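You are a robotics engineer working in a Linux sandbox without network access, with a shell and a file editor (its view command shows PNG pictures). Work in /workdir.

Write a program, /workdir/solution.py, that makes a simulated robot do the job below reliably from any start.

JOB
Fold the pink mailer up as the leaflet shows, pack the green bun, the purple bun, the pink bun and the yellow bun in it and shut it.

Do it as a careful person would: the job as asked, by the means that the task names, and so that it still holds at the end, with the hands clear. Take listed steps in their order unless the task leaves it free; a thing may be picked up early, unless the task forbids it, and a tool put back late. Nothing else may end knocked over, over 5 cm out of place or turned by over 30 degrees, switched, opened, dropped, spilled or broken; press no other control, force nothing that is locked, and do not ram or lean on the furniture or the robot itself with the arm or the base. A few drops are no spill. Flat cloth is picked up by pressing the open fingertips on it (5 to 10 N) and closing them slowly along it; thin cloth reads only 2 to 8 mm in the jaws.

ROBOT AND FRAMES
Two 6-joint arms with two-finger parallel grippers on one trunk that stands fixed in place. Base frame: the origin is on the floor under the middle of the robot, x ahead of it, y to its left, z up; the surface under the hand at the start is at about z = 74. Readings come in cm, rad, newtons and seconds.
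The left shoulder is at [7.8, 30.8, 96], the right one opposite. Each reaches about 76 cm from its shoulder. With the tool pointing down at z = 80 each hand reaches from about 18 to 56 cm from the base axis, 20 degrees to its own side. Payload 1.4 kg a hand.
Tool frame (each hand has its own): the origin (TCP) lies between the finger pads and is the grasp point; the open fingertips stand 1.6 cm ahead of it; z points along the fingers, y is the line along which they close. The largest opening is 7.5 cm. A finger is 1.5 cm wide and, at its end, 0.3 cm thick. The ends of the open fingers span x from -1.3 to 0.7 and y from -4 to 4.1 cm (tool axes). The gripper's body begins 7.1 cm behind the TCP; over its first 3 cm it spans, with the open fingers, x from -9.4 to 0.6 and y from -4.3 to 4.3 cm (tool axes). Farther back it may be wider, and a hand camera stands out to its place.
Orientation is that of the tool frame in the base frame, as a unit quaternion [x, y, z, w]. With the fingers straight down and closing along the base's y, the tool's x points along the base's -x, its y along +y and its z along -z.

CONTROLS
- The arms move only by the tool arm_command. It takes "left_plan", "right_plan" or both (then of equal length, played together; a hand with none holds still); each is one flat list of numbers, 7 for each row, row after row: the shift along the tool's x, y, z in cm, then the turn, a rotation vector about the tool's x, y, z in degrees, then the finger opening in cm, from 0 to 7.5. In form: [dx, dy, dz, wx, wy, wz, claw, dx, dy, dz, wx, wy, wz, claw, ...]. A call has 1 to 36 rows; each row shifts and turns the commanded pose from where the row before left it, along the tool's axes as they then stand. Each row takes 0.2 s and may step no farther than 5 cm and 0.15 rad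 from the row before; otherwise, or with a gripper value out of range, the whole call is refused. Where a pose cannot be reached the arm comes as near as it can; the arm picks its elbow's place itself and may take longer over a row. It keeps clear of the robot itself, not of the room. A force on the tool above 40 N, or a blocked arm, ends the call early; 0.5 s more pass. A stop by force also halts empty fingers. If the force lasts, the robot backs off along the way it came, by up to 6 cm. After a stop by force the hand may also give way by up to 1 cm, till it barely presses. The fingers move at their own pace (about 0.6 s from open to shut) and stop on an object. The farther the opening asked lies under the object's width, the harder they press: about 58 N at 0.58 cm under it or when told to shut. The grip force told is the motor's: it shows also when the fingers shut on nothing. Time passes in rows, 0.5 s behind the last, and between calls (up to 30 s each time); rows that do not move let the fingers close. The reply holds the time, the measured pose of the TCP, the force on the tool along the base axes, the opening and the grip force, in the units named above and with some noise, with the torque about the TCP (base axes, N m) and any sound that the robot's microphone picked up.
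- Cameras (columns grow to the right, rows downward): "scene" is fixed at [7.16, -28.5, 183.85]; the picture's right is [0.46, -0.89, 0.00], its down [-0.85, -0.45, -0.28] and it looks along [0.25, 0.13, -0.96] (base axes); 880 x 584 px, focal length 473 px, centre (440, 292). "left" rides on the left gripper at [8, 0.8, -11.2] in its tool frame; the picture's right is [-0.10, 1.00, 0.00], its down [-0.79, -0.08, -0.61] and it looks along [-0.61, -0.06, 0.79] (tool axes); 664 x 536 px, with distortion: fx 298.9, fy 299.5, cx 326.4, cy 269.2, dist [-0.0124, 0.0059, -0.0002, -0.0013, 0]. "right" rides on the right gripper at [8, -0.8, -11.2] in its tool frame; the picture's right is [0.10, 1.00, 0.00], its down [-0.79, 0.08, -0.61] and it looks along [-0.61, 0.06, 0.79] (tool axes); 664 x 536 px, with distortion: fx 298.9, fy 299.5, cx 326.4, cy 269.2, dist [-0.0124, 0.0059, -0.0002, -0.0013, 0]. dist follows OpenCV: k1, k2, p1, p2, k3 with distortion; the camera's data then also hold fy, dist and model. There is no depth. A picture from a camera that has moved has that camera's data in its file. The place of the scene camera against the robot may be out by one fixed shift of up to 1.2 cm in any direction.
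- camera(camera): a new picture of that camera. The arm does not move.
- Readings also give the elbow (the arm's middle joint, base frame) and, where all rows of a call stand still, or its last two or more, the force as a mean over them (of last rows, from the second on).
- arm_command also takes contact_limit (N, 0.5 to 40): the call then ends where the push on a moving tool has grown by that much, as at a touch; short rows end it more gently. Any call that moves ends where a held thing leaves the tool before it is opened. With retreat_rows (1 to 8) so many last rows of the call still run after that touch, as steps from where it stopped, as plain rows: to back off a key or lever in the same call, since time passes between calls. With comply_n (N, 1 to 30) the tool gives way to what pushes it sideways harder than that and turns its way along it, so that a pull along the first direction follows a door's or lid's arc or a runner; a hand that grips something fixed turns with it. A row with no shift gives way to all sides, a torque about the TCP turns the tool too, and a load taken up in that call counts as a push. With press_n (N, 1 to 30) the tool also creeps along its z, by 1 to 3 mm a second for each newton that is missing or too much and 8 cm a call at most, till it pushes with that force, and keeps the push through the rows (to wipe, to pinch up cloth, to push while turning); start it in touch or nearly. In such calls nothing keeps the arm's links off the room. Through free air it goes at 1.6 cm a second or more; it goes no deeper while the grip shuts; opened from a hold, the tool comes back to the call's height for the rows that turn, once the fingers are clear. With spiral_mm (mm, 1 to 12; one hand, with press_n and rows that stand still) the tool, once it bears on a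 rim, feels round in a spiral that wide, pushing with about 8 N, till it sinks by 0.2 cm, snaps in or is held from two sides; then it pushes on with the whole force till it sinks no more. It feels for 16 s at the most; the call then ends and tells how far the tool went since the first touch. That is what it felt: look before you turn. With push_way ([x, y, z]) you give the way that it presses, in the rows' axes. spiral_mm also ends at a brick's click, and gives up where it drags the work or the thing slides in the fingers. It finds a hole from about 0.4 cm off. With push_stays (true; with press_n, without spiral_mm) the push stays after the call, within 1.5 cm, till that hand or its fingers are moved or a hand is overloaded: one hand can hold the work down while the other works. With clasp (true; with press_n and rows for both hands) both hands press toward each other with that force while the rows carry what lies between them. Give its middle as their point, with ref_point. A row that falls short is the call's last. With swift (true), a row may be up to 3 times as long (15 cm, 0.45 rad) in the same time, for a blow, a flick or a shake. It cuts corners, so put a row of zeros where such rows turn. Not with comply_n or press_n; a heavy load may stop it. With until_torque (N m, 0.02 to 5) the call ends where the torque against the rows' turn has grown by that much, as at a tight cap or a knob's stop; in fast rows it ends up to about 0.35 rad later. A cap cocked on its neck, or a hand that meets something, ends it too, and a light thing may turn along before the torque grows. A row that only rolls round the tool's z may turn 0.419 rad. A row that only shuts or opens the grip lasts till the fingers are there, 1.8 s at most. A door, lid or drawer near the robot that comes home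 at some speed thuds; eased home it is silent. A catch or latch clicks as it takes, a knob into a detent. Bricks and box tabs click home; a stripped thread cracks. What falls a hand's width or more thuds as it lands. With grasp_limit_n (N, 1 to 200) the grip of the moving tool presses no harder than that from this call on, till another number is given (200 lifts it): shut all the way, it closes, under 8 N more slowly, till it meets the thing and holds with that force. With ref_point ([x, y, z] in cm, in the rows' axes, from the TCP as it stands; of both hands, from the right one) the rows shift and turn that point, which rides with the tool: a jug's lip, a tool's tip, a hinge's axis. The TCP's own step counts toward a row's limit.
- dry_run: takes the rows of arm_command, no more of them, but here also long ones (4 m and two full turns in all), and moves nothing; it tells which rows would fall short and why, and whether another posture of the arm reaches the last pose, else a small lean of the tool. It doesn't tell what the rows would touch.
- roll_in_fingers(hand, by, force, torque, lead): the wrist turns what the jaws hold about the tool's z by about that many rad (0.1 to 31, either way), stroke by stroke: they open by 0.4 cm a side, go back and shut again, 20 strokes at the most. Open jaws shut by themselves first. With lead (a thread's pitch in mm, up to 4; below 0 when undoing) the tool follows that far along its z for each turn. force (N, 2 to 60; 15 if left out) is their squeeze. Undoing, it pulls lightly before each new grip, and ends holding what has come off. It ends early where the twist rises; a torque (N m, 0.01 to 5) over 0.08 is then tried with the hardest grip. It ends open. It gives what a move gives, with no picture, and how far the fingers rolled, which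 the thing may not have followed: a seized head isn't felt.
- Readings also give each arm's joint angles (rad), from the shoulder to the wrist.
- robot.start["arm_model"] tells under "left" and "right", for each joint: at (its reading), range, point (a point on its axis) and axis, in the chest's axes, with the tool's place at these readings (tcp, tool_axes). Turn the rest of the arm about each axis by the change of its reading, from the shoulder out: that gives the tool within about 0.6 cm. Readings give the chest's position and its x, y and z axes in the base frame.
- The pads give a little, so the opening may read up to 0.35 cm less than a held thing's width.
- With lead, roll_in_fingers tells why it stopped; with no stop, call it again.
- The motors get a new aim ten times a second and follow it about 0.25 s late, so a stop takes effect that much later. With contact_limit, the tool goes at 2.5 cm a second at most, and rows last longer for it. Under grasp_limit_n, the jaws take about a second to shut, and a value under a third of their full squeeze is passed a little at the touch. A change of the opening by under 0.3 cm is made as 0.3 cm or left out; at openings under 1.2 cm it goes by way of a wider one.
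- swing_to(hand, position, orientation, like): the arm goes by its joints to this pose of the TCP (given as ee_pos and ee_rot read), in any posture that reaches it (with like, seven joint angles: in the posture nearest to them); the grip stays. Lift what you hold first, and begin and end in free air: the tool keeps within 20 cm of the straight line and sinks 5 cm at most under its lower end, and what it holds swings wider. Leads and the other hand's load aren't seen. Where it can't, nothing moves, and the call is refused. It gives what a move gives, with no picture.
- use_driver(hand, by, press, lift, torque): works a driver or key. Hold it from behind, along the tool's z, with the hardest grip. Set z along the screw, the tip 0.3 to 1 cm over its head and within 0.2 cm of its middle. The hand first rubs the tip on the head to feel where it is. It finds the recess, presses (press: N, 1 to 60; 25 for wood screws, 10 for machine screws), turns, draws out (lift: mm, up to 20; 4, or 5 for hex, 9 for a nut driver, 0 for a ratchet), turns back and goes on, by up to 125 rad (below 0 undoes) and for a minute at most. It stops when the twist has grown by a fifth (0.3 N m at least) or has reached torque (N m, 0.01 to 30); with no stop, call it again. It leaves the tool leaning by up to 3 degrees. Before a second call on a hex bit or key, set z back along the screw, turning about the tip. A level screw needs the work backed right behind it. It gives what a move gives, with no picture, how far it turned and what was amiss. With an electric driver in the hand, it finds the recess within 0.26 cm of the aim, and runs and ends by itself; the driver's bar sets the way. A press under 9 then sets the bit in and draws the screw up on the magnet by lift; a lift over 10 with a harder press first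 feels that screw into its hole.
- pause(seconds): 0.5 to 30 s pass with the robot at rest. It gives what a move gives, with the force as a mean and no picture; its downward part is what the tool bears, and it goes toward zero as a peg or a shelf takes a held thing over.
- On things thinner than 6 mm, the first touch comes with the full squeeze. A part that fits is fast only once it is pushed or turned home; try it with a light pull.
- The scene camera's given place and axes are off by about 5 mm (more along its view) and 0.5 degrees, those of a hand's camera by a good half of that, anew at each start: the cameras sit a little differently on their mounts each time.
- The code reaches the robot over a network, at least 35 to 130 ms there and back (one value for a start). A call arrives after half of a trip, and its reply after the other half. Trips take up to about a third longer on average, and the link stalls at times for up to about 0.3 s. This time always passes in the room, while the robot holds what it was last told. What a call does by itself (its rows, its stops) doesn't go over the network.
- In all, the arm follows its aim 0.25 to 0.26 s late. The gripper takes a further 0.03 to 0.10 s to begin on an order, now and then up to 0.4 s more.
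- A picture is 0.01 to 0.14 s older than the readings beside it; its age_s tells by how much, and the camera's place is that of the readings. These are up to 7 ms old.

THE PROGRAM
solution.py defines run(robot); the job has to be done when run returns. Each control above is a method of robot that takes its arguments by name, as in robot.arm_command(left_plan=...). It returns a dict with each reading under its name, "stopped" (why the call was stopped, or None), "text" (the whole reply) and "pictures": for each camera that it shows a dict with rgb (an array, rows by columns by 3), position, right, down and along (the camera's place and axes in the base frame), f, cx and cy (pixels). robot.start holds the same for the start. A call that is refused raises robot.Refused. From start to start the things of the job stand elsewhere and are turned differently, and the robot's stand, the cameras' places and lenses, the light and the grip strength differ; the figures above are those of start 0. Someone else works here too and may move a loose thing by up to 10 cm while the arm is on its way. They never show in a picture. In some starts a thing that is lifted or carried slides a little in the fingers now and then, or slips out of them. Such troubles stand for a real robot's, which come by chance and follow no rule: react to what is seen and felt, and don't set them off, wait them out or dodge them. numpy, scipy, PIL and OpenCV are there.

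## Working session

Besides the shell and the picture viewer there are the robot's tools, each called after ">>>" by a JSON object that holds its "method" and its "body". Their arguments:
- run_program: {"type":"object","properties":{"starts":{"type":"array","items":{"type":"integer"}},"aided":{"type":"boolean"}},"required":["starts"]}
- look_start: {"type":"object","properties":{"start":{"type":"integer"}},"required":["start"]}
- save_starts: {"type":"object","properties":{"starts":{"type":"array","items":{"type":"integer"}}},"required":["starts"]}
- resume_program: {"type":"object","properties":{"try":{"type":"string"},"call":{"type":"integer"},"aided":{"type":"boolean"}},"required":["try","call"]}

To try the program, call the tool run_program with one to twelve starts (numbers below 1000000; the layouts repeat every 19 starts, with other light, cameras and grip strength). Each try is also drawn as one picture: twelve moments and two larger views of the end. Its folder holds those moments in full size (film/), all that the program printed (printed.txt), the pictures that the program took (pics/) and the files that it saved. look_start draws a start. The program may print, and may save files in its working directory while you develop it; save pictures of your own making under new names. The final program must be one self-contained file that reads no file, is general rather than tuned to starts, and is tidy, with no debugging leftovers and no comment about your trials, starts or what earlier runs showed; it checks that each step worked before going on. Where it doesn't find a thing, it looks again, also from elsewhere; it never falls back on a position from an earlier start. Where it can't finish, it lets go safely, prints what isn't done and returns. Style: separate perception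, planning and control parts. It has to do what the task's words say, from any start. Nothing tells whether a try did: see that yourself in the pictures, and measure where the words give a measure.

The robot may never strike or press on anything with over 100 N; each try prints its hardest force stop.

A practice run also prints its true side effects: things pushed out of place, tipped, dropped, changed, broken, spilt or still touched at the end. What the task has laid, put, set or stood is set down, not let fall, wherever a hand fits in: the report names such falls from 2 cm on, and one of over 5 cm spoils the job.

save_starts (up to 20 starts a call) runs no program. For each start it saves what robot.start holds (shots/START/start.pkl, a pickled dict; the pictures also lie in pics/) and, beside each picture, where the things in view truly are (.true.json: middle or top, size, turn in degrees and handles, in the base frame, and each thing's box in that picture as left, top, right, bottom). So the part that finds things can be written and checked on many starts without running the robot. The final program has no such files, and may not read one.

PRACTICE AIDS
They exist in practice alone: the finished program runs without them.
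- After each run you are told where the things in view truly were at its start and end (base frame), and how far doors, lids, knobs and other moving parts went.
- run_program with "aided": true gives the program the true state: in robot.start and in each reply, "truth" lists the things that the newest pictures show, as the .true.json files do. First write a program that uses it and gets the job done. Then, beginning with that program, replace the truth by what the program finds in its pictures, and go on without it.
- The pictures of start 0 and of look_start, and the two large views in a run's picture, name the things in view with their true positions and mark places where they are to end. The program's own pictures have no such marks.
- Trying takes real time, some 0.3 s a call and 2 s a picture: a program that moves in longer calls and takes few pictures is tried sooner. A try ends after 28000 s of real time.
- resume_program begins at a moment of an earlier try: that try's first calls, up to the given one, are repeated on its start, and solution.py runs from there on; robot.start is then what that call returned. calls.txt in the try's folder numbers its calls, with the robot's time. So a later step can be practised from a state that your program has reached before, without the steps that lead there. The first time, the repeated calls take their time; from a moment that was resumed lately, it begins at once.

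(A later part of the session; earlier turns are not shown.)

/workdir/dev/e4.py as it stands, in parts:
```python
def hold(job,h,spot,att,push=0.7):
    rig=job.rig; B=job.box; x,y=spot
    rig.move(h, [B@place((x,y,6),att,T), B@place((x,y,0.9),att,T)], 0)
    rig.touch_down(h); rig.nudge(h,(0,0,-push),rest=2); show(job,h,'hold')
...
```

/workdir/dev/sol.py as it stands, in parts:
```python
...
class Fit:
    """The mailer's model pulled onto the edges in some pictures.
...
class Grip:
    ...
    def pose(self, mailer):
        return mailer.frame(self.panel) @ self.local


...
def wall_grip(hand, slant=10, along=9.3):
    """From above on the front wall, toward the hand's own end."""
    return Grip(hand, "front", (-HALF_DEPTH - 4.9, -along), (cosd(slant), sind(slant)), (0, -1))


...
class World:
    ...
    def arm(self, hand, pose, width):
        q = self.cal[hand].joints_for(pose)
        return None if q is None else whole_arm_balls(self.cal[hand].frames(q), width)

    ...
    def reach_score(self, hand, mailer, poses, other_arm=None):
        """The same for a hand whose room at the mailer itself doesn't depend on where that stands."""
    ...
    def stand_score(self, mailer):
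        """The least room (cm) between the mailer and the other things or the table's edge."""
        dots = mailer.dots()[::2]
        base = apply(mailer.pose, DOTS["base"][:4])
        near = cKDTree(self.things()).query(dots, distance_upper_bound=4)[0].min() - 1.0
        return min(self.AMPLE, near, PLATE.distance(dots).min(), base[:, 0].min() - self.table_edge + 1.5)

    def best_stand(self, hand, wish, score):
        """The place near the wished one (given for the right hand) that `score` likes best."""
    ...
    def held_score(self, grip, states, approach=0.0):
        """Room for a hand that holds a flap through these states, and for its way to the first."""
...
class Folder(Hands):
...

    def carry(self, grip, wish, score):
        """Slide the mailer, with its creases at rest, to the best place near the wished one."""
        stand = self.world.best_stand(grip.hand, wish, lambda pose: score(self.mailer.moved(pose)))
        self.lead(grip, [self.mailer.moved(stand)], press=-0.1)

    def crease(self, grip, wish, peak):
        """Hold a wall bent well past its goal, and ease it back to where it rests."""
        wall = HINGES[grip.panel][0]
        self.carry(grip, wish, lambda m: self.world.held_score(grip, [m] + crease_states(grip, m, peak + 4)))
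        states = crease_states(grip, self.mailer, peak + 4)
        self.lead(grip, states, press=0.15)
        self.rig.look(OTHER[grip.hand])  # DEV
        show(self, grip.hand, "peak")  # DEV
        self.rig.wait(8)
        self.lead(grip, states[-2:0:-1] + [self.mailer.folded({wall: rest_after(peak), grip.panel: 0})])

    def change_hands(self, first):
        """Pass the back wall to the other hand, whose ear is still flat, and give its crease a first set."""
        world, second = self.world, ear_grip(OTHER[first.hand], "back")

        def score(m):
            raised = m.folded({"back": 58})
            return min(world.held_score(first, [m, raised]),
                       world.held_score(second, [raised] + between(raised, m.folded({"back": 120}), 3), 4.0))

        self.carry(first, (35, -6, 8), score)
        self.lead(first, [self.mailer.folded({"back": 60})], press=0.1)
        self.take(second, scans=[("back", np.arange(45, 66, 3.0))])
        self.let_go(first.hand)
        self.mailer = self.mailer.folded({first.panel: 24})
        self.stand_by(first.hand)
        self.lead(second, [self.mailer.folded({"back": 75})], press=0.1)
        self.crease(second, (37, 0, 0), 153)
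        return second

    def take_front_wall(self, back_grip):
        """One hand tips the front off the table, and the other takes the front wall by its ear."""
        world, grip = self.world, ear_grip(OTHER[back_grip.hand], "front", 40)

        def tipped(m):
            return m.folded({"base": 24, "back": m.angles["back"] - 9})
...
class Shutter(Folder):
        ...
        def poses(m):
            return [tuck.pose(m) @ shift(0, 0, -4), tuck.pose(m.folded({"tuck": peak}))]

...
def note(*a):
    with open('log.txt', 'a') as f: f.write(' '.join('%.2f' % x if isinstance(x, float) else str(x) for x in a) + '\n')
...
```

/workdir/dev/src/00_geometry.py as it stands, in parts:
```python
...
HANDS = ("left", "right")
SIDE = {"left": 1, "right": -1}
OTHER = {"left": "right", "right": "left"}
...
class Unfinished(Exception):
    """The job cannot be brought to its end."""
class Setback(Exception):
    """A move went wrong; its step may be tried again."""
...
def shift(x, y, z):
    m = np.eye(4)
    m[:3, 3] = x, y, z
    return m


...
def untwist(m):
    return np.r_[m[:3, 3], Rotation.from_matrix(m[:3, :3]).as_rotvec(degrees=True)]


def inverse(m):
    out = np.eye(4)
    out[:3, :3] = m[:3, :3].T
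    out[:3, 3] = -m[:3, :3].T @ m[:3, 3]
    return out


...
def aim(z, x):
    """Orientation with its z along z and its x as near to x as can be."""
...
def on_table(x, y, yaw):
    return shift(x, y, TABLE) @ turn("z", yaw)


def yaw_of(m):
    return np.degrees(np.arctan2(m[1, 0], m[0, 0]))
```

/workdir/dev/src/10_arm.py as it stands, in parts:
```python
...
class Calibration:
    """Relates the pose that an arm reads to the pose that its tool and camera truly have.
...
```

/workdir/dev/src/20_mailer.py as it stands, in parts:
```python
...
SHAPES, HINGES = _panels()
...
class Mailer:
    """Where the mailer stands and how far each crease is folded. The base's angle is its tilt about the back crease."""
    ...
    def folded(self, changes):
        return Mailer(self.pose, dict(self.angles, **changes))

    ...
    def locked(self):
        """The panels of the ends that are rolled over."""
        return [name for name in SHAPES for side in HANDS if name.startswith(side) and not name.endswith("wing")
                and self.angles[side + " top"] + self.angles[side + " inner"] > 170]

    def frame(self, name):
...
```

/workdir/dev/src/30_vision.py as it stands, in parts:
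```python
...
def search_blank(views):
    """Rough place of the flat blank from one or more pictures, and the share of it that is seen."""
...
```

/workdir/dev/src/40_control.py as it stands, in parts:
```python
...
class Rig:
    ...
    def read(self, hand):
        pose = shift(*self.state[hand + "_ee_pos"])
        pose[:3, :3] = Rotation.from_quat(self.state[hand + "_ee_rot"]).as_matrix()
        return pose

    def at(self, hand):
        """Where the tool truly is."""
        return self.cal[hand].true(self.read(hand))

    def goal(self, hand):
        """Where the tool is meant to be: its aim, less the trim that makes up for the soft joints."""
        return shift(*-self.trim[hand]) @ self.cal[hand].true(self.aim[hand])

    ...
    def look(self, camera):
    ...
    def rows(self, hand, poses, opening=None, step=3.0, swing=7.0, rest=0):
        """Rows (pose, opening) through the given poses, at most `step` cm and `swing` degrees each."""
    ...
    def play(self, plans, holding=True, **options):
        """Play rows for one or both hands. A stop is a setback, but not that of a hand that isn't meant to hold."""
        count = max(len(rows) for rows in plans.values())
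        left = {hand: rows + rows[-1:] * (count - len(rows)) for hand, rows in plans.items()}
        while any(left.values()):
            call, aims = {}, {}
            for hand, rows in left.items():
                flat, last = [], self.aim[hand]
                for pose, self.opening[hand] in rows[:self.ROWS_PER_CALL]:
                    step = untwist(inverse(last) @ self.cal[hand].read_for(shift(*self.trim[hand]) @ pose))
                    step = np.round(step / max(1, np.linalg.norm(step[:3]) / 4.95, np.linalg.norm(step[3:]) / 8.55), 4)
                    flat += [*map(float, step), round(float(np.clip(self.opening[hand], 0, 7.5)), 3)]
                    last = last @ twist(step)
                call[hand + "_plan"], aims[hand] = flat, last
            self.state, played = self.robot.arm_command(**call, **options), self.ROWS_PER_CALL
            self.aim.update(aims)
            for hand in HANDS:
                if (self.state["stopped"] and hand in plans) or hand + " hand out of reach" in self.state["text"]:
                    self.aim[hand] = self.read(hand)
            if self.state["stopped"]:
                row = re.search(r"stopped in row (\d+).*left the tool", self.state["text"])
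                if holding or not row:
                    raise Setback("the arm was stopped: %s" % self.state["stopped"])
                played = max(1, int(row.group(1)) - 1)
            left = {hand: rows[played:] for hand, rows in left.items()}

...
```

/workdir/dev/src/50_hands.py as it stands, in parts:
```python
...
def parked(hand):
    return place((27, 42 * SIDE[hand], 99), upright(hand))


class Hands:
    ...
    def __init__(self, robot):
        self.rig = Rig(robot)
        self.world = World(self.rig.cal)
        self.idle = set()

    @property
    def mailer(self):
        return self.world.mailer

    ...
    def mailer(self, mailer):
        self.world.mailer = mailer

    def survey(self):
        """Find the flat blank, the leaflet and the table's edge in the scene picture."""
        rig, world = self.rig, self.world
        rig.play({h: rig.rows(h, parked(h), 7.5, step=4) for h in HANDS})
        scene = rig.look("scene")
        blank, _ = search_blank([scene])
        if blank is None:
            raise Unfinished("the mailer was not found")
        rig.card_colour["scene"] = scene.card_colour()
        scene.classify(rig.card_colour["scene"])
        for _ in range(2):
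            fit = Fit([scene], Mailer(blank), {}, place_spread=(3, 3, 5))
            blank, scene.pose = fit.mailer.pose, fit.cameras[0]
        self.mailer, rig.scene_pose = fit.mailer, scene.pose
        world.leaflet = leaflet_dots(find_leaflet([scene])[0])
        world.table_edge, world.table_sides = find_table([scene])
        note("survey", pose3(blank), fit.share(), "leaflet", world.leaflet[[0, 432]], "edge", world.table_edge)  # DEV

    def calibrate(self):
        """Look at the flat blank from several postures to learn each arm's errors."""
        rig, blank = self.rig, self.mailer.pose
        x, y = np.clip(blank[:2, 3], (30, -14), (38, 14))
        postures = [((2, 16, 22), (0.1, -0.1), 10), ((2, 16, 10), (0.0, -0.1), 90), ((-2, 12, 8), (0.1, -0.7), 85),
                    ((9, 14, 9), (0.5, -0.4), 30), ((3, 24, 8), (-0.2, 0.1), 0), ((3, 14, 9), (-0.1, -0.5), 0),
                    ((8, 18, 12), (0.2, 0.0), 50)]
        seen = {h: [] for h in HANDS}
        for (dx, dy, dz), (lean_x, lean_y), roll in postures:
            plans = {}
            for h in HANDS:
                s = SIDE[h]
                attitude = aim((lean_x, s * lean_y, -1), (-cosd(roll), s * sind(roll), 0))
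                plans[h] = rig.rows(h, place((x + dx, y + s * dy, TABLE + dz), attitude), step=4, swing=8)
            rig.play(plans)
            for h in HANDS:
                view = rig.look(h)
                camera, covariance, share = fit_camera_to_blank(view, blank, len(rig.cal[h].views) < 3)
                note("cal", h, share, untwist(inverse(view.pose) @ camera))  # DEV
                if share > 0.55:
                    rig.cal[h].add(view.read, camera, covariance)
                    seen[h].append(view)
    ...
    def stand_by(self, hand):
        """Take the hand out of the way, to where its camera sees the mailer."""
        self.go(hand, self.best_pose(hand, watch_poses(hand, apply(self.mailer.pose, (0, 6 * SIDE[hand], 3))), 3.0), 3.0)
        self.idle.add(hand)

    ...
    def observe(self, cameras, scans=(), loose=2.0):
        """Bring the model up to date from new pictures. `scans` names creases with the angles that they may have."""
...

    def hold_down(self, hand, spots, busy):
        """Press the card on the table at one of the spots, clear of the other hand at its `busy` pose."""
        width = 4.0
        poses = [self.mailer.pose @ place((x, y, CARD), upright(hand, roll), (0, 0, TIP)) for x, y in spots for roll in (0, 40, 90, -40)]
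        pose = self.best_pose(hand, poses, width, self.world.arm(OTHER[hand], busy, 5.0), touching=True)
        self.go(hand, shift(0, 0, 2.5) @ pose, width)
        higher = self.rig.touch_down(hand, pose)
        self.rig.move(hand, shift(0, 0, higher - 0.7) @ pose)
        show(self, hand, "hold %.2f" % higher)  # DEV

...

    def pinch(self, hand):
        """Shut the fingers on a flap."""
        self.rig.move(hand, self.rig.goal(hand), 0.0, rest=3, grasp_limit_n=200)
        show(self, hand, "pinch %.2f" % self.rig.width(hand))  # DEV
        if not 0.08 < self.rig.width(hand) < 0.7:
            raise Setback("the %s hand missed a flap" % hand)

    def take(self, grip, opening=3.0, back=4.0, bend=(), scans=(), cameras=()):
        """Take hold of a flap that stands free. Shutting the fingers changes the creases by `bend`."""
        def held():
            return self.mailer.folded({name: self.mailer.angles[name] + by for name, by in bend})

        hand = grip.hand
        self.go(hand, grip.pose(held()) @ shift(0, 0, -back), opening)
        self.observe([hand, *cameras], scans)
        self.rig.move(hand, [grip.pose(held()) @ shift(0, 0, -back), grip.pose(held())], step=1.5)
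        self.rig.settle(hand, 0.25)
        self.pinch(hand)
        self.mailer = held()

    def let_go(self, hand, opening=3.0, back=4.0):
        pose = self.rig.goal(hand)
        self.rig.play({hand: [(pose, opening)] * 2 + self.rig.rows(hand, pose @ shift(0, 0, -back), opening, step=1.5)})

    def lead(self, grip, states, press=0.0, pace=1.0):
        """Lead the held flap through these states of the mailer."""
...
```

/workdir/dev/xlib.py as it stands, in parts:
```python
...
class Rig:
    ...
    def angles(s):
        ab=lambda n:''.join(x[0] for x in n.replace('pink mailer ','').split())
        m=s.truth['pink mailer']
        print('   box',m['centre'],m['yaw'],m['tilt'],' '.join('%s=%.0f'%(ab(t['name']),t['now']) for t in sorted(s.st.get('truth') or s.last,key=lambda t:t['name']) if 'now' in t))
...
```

```bash
cd /workdir/dev; cp -r src /tmp/src_before_job; python3 - <<'EOF'
import re
def sub(path, old, new, count=1):
    s=open(path).read(); assert old in s, (path, old); open(path,'w').write(s.replace(old,new,count))

sub('src/20_mailer.py','''        """The panels of the ends that are rolled over."""
        return [name for name in SHAPES for side in HANDS if name.startswith(side) and not name.endswith("wing")
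                and self.angles[side + " top"] + self.angles[side + " inner"] > 170]
''','''        """The panels of the ends that are rolled over, and the walls that they hold."""
        ends = tuple(side for side in HANDS if self.angles[side + " top"] + self.angles[side + " inner"] > 170)
        return [name for name in SHAPES if name.startswith(ends) and not name.endswith("wing")] + ["front", "back"] * bool(ends)
''')

sub('src/40_control.py','''            for hand in HANDS:
                if (self.state["stopped"] and hand in plans) or hand + " hand out of reach" in self.state["text"]:
                    self.aim[hand] = self.read(hand)
''','''            for hand in HANDS:
                fell_short = hand + " hand out of reach" in self.state["text"]
                if fell_short or (self.state["stopped"] and hand in plans):
                    miss, self.aim[hand] = np.linalg.norm((self.aim[hand] - self.read(hand))[:3, 3]), self.read(hand)
                    if fell_short and miss > 2.0 and not self.state["stopped"]:
                        raise Setback("the %s hand fell short" % hand)
''')

# ---- hands
s=open('src/50_hands.py').read()
s=s.replace('''        self.idle = set()
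''','''        self.idle, self.grips = set(), {}
''')
s=s.replace('''        rig.play({h: rig.rows(h, parked(h), 7.5, step=4) for h in HANDS})
        scene = rig.look("scene")
''','''        rig.play({h: rig.rows(h, parked(h), 7.5, step=4) for h in HANDS})
        rig.scene_pose = None
        scene = rig.look("scene")
''')
s=s.replace('raise Unfinished("the mailer was not found")','raise Setback("the mailer was not found")')
s=s.replace('''        seen = {h: [] for h in HANDS}
''','''        seen = {h: [] for h in HANDS}
        rig.cal.update({h: Calibration(h, rig.cal[h].nominal_mount) for h in HANDS})
''')
s=s.replace('''        for h in HANDS:
            cal = rig.cal[h]
            if len(seen[h]) < 4:
                raise Unfinished(''','''        rig.play({h: rig.rows(h, [shift(0, 0, 6) @ rig.goal(h), parked(h)], step=4) for h in HANDS})
        moved = untwist(inverse(blank) @ Fit([rig.look("scene")], Mailer(search_blank([rig.look("scene")])[0]), {}).mailer.pose)
        note("blank moved", moved)  # DEV
        if np.linalg.norm(moved[:2]) > 0.4 or abs(moved[5]) > 1:
            raise Setback("the mailer was moved")
        for h in HANDS:
            cal = rig.cal[h]
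            if len(seen[h]) < 4:
                raise Setback(''')
s=s.replace('''        moved = untwist(inverse(blank) @ Fit([rig.look("scene")], Mailer(search_blank([rig.look("scene")])[0]), {}).mailer.pose)
''','''        self.observe(["scene"])
        moved, self.mailer = untwist(inverse(blank) @ self.mailer.pose), Mailer(blank)
''')
s=s.replace('''    def hold_down(self, hand, spots, busy):
        """Press the card on the table at one of the spots, clear of the other hand at its `busy` pose."""
        width = 4.0
''','''    def hold_down(self, hand, spots, busy, width=4.0):
        """Press the card on the table at one of the spots, clear of the other hand at its `busy` pose."""
''')
s=s.replace('''    def pinch(self, hand):
        """Shut the fingers on a flap."""
''','''    def pinch(self, grip):
        """Shut the fingers on a flap."""
        hand = grip.hand
''')
s=s.replace('''            raise Setback("the %s hand missed a flap" % hand)
''','''            raise Setback("the %s hand missed a flap" % hand)
        self.grips[hand] = grip
''')
s=s.replace('''        self.pinch(hand)
        self.mailer = held()
''','''        self.pinch(grip)
        self.mailer = held()
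        return grip

    def take_best(self, grips):
        """Take whichever of these holds has the most room."""
        return self.take(max(grips, key=lambda grip: self.world.held_score(grip, [self.mailer], 4.0)))
''')
s=s.replace('''        pose = self.rig.goal(hand)
        self.rig.play({hand: [(pose, opening)] * 2 + self.rig.rows(hand, pose @ shift(0, 0, -back), opening, step=1.5)})
''','''        pose = self.rig.goal(hand)
        self.grips.pop(hand, None)
        self.rig.play({hand: [(pose, opening)] * 2 + self.rig.rows(hand, pose @ shift(0, 0, -back), opening, step=1.5)}, holding=False)
''')
s=s.rstrip('\n')+'''

    def carry(self, grip, wish, score):
        """Slide the mailer, with its creases at rest, to the best place near the wished one, or else near where it is."""
        rig, hand, here = self.rig, grip.hand, self.mailer.pose
        wish = wish or (here[0, 3], -SIDE[hand] * here[1, 3], -SIDE[hand] * yaw_of(here))
        stand = self.world.best_stand(hand, wish, lambda pose: score(self.mailer.moved(pose)))
        held = inverse(rig.at(hand)) @ here
        self.lead(grip, [self.mailer.moved(stand)], press=-0.1)
        there = rig.at(hand) @ held
        self.mailer = self.mailer.moved(on_table(*there[:2, 3], yaw_of(there)))

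    def steady(self, hand, *how):
        """Hold the mailer by its front wall, with the other hand out of the way."""
        grip = wall_grip(hand, *how)
        for holder, held in list(self.grips.items()):
            if holder != hand or not np.allclose(held.local, grip.local):
                self.release(held)
        return self.grips.get(hand) or self.take(grip, 2.6, 4.5, cameras=[OTHER[hand]])

    def present(self, grip, poses, wish=None, folds=({},), staying=True):
        """Bring the mailer to where the other hand reaches `poses(mailer)` well, and hold it down there."""
        world = self.world

        def score(m):
            held = grip.pose(m)
            return min(world.stand_score(m), *(world.reach_score(grip.hand, m.folded(f), [held, held @ shift(0, 0, -5)]) for f in folds),
                       world.reach_score(OTHER[grip.hand], m, poses(m), world.arm(grip.hand, held, 0.0) if staying else None))

        if not self.mailer.locked():
            self.lead(grip, [self.mailer.folded({"front": 88})])
        self.carry(grip, wish, score)
        if staying:
            self.lead(grip, [self.mailer], press=0.3)
        else:
            self.release(grip)
            self.observe(CAMERAS)

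    def release(self, grip):
        self.lead(grip, [self.mailer])
        self.let_go(grip.hand, 2.2, 4.5)
        self.stand_by(grip.hand)

    def expect(self, crease, least):
        if self.mailer.angles[crease] < least:
            raise Setback("the crease of the %s stands at only %.0f degrees" % (crease, self.mailer.angles[crease]))


'''
open('src/50_hands.py','w').write(s)
sub('src/00_geometry.py','SIDE = {','CAMERAS = ("left", "right", "scene")\nSIDE = {')
EOF
sed -n 52,120p src/10_arm.py; sed -n 1,62p src/30_vision.py
```

```text
class Calibration:
    """Relates the pose that an arm reads to the pose that its tool and camera truly have.

    Unknowns: six joint offsets, the arm's foot (6), the camera's mount (6), the wrist's sag (2).
    """
    MEAN = np.r_[np.zeros(18), 0.5, 0.5]
    SPREAD = np.r_[0.3, 0.6, 0.6, 4, 3, 3, 2, 1, 1, 0.3, 0.7, 0.3, 0.35, 0.35, 0.35, 0.25, 0.25, 0.25, 0.2, 0.2]

    def __init__(self, hand, mount):
        self.hand = hand
        self.nominal_mount = mount
        self.x = self.MEAN.copy()
        self.views = []
        self.fingertips = None

    def _joint_error(self, q, x):
        error = x[:6].copy()
        error[3:5] += x[18:20] * wrist_load(self.hand, q)
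        return np.radians(error)

    def _foot(self, x):
        foot = arm_foot(self.hand)
        return foot @ twist(x[6:12]) @ inverse(foot)

    def mount(self, x=None):
        x = self.x if x is None else x
        return shift(*x[12:15]) @ self.nominal_mount @ twist(np.r_[0, 0, 0, x[15:18]])

    def _tool(self, q, x):
        return self._foot(x) @ arm_frames(self.hand, q + self._joint_error(q, x))[-1]

    def frames(self, q):
        """The true frames of the joints and the tool at these readings."""
        return self._foot(self.x) @ np.array(arm_frames(self.hand, q + self._joint_error(q, self.x)))

    def true(self, read):
        q = arm_joints(self.hand, read)
        return read if q is None else self._tool(q, self.x)

    def joints_for(self, pose):
        """The joint readings at which the tool truly has this pose."""
        q = arm_joints(self.hand, inverse(self._foot(self.x)) @ pose)
        return None if q is None else q - self._joint_error(q - np.radians(self.x[:6]), self.x)

    def read_for(self, pose):
        q = self.joints_for(pose)
        return pose if q is None else arm_frames(self.hand, q)[-1]

    def add(self, read, camera, covariance):
        """Take in a camera pose found in a picture, with its covariance in the camera's axes."""
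        floor = np.diag([0.04, 0.04, 0.04, 0.08, 0.08, 0.08]) ** 2
        weight = np.linalg.cholesky(np.linalg.inv(covariance + floor)).T
        self.views.append((arm_joints(self.hand, read), inverse(camera), weight))
        self.solve()

    def solve(self):
        def residual(x):
            mount = self.mount(x)
            parts = [w @ untwist(found @ self._tool(q, x) @ mount) for q, found, w in self.views]
            if self.fingertips is not None:
                tips, seen = self.fingertips
                local = apply(inverse(mount), tips)
                parts.append((local[:, :2] / local[:, 2:] - seen).ravel() / 0.003)
            return np.concatenate(parts + [(x - self.MEAN) / self.SPREAD])

        self.x = least_squares(residual, self.x, loss="soft_l1", f_scale=2.0, x_scale=self.SPREAD,
                               ftol=1e-4, max_nfev=20).x


# ======================================================================== perception

class View:
    """A picture with its lens, its pose and its colours as log ratios, which shade leaves alone."""

    def __init__(self, name, picture):
        self.name = name
        self.rgb = np.asarray(picture["rgb"])[..., :3]
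        self.size = self.rgb.shape[:2]
        self.f = float(picture["f"])
        self.lens = np.array([[self.f, 0, picture["cx"]], [0, picture.get("fy", self.f), picture["cy"]], [0, 0, 1.0]])
        self.dist = np.array(picture.get("dist", np.zeros(5)), float)
        u, _, v = np.linalg.svd(np.stack([picture["right"], picture["down"], picture["along"]], 1))
        self.told = shift(*picture["position"])
        self.told[:3, :3] = u @ v
        self.pose = self.told
        logs = np.log(cv2.GaussianBlur(self.rgb.astype(np.float32), (0, 0), 0.8) + 6)
        self.red, self.blue, self.light = logs[..., 0] - logs[..., 1], logs[..., 2] - logs[..., 1], logs.mean(2)
        self.read = self.card = self.pink = self.wood = self.dull = self.paper = None

    def rays(self, pixels):
        flat = cv2.undistortPoints(np.asarray(pixels, float).reshape(-1, 1, 2), self.lens, self.dist)[:, 0]
        return np.c_[flat, np.ones(len(flat))]

    def project(self, points, pose=None):
        """Pixels and depths of points given in the base frame."""
        local = apply(inverse(self.pose if pose is None else pose), points)
        depth = np.maximum(local[..., 2], 1e-3)
        x, y = np.clip(local[..., 0] / depth, -3, 3), np.clip(local[..., 1] / depth, -3, 3)
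        k1, k2, p1, p2, k3 = self.dist
        r2 = x * x + y * y
        gain = 1 + r2 * (k1 + r2 * (k2 + r2 * k3))
        x, y = x * gain + 2 * p1 * x * y + p2 * (r2 + 2 * x * x), y * gain + p1 * (r2 + 2 * y * y) + 2 * p2 * x * y
        return np.stack([self.lens[0, 0] * x + self.lens[0, 2], self.lens[1, 1] * y + self.lens[1, 2]], -1), local[..., 2]

    def holds(self, pixels, border=4):
        return ((pixels > border) & (pixels < np.array(self.size[::-1]) - 1 - border)).all(-1)

    def card_colour(self):
        """The card's colour in this picture, or None if there is next to none of it."""
        pink = (self.red > 0.16) & (self.red < 0.6) & (self.blue > -0.19) & (self.light > np.log(70))
        if pink.sum() < 1500:
            return None
        return [float(np.median(layer[pink])) for layer in (self.red, self.blue, self.light)]

    def classify(self, card):
        """Mark card, table top and the dull grey of the robot, given the card's colour."""
        self.card = card
        red, blue, light = self.red - card[0], self.blue - card[1], self.light - card[2]
        pink = np.exp(-(np.maximum(np.maximum(-red, red - 0.15), 0) / 0.13) ** 4 - (blue / 0.17) ** 4)
        self.pink = (pink * np.clip((light + 1.2) / 0.3, 0, 1)).astype(np.float32)
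        self.wood = ((blue < -0.22) & (red > -0.25)).astype(np.float32)
        self.dull = ((red < -0.15) & (blue > -0.22) & (light < -0.45)).astype(np.float32)
        self.paper = ((red < -0.17) & (blue > -0.22) & (light > -0.1)).astype(np.float32)

    def card_mask(self):
        colour = self.card_colour()
        if colour is None:
            return np.zeros(self.size, np.uint8)
        mask = (np.hypot(self.red - colour[0], self.blue - colour[1]) < 0.14) & (self.light > colour[2] - 0.75)
        return cv2.morphologyEx(mask.astype(np.uint8), cv2.MORPH_OPEN, np.ones((3, 3)))
```

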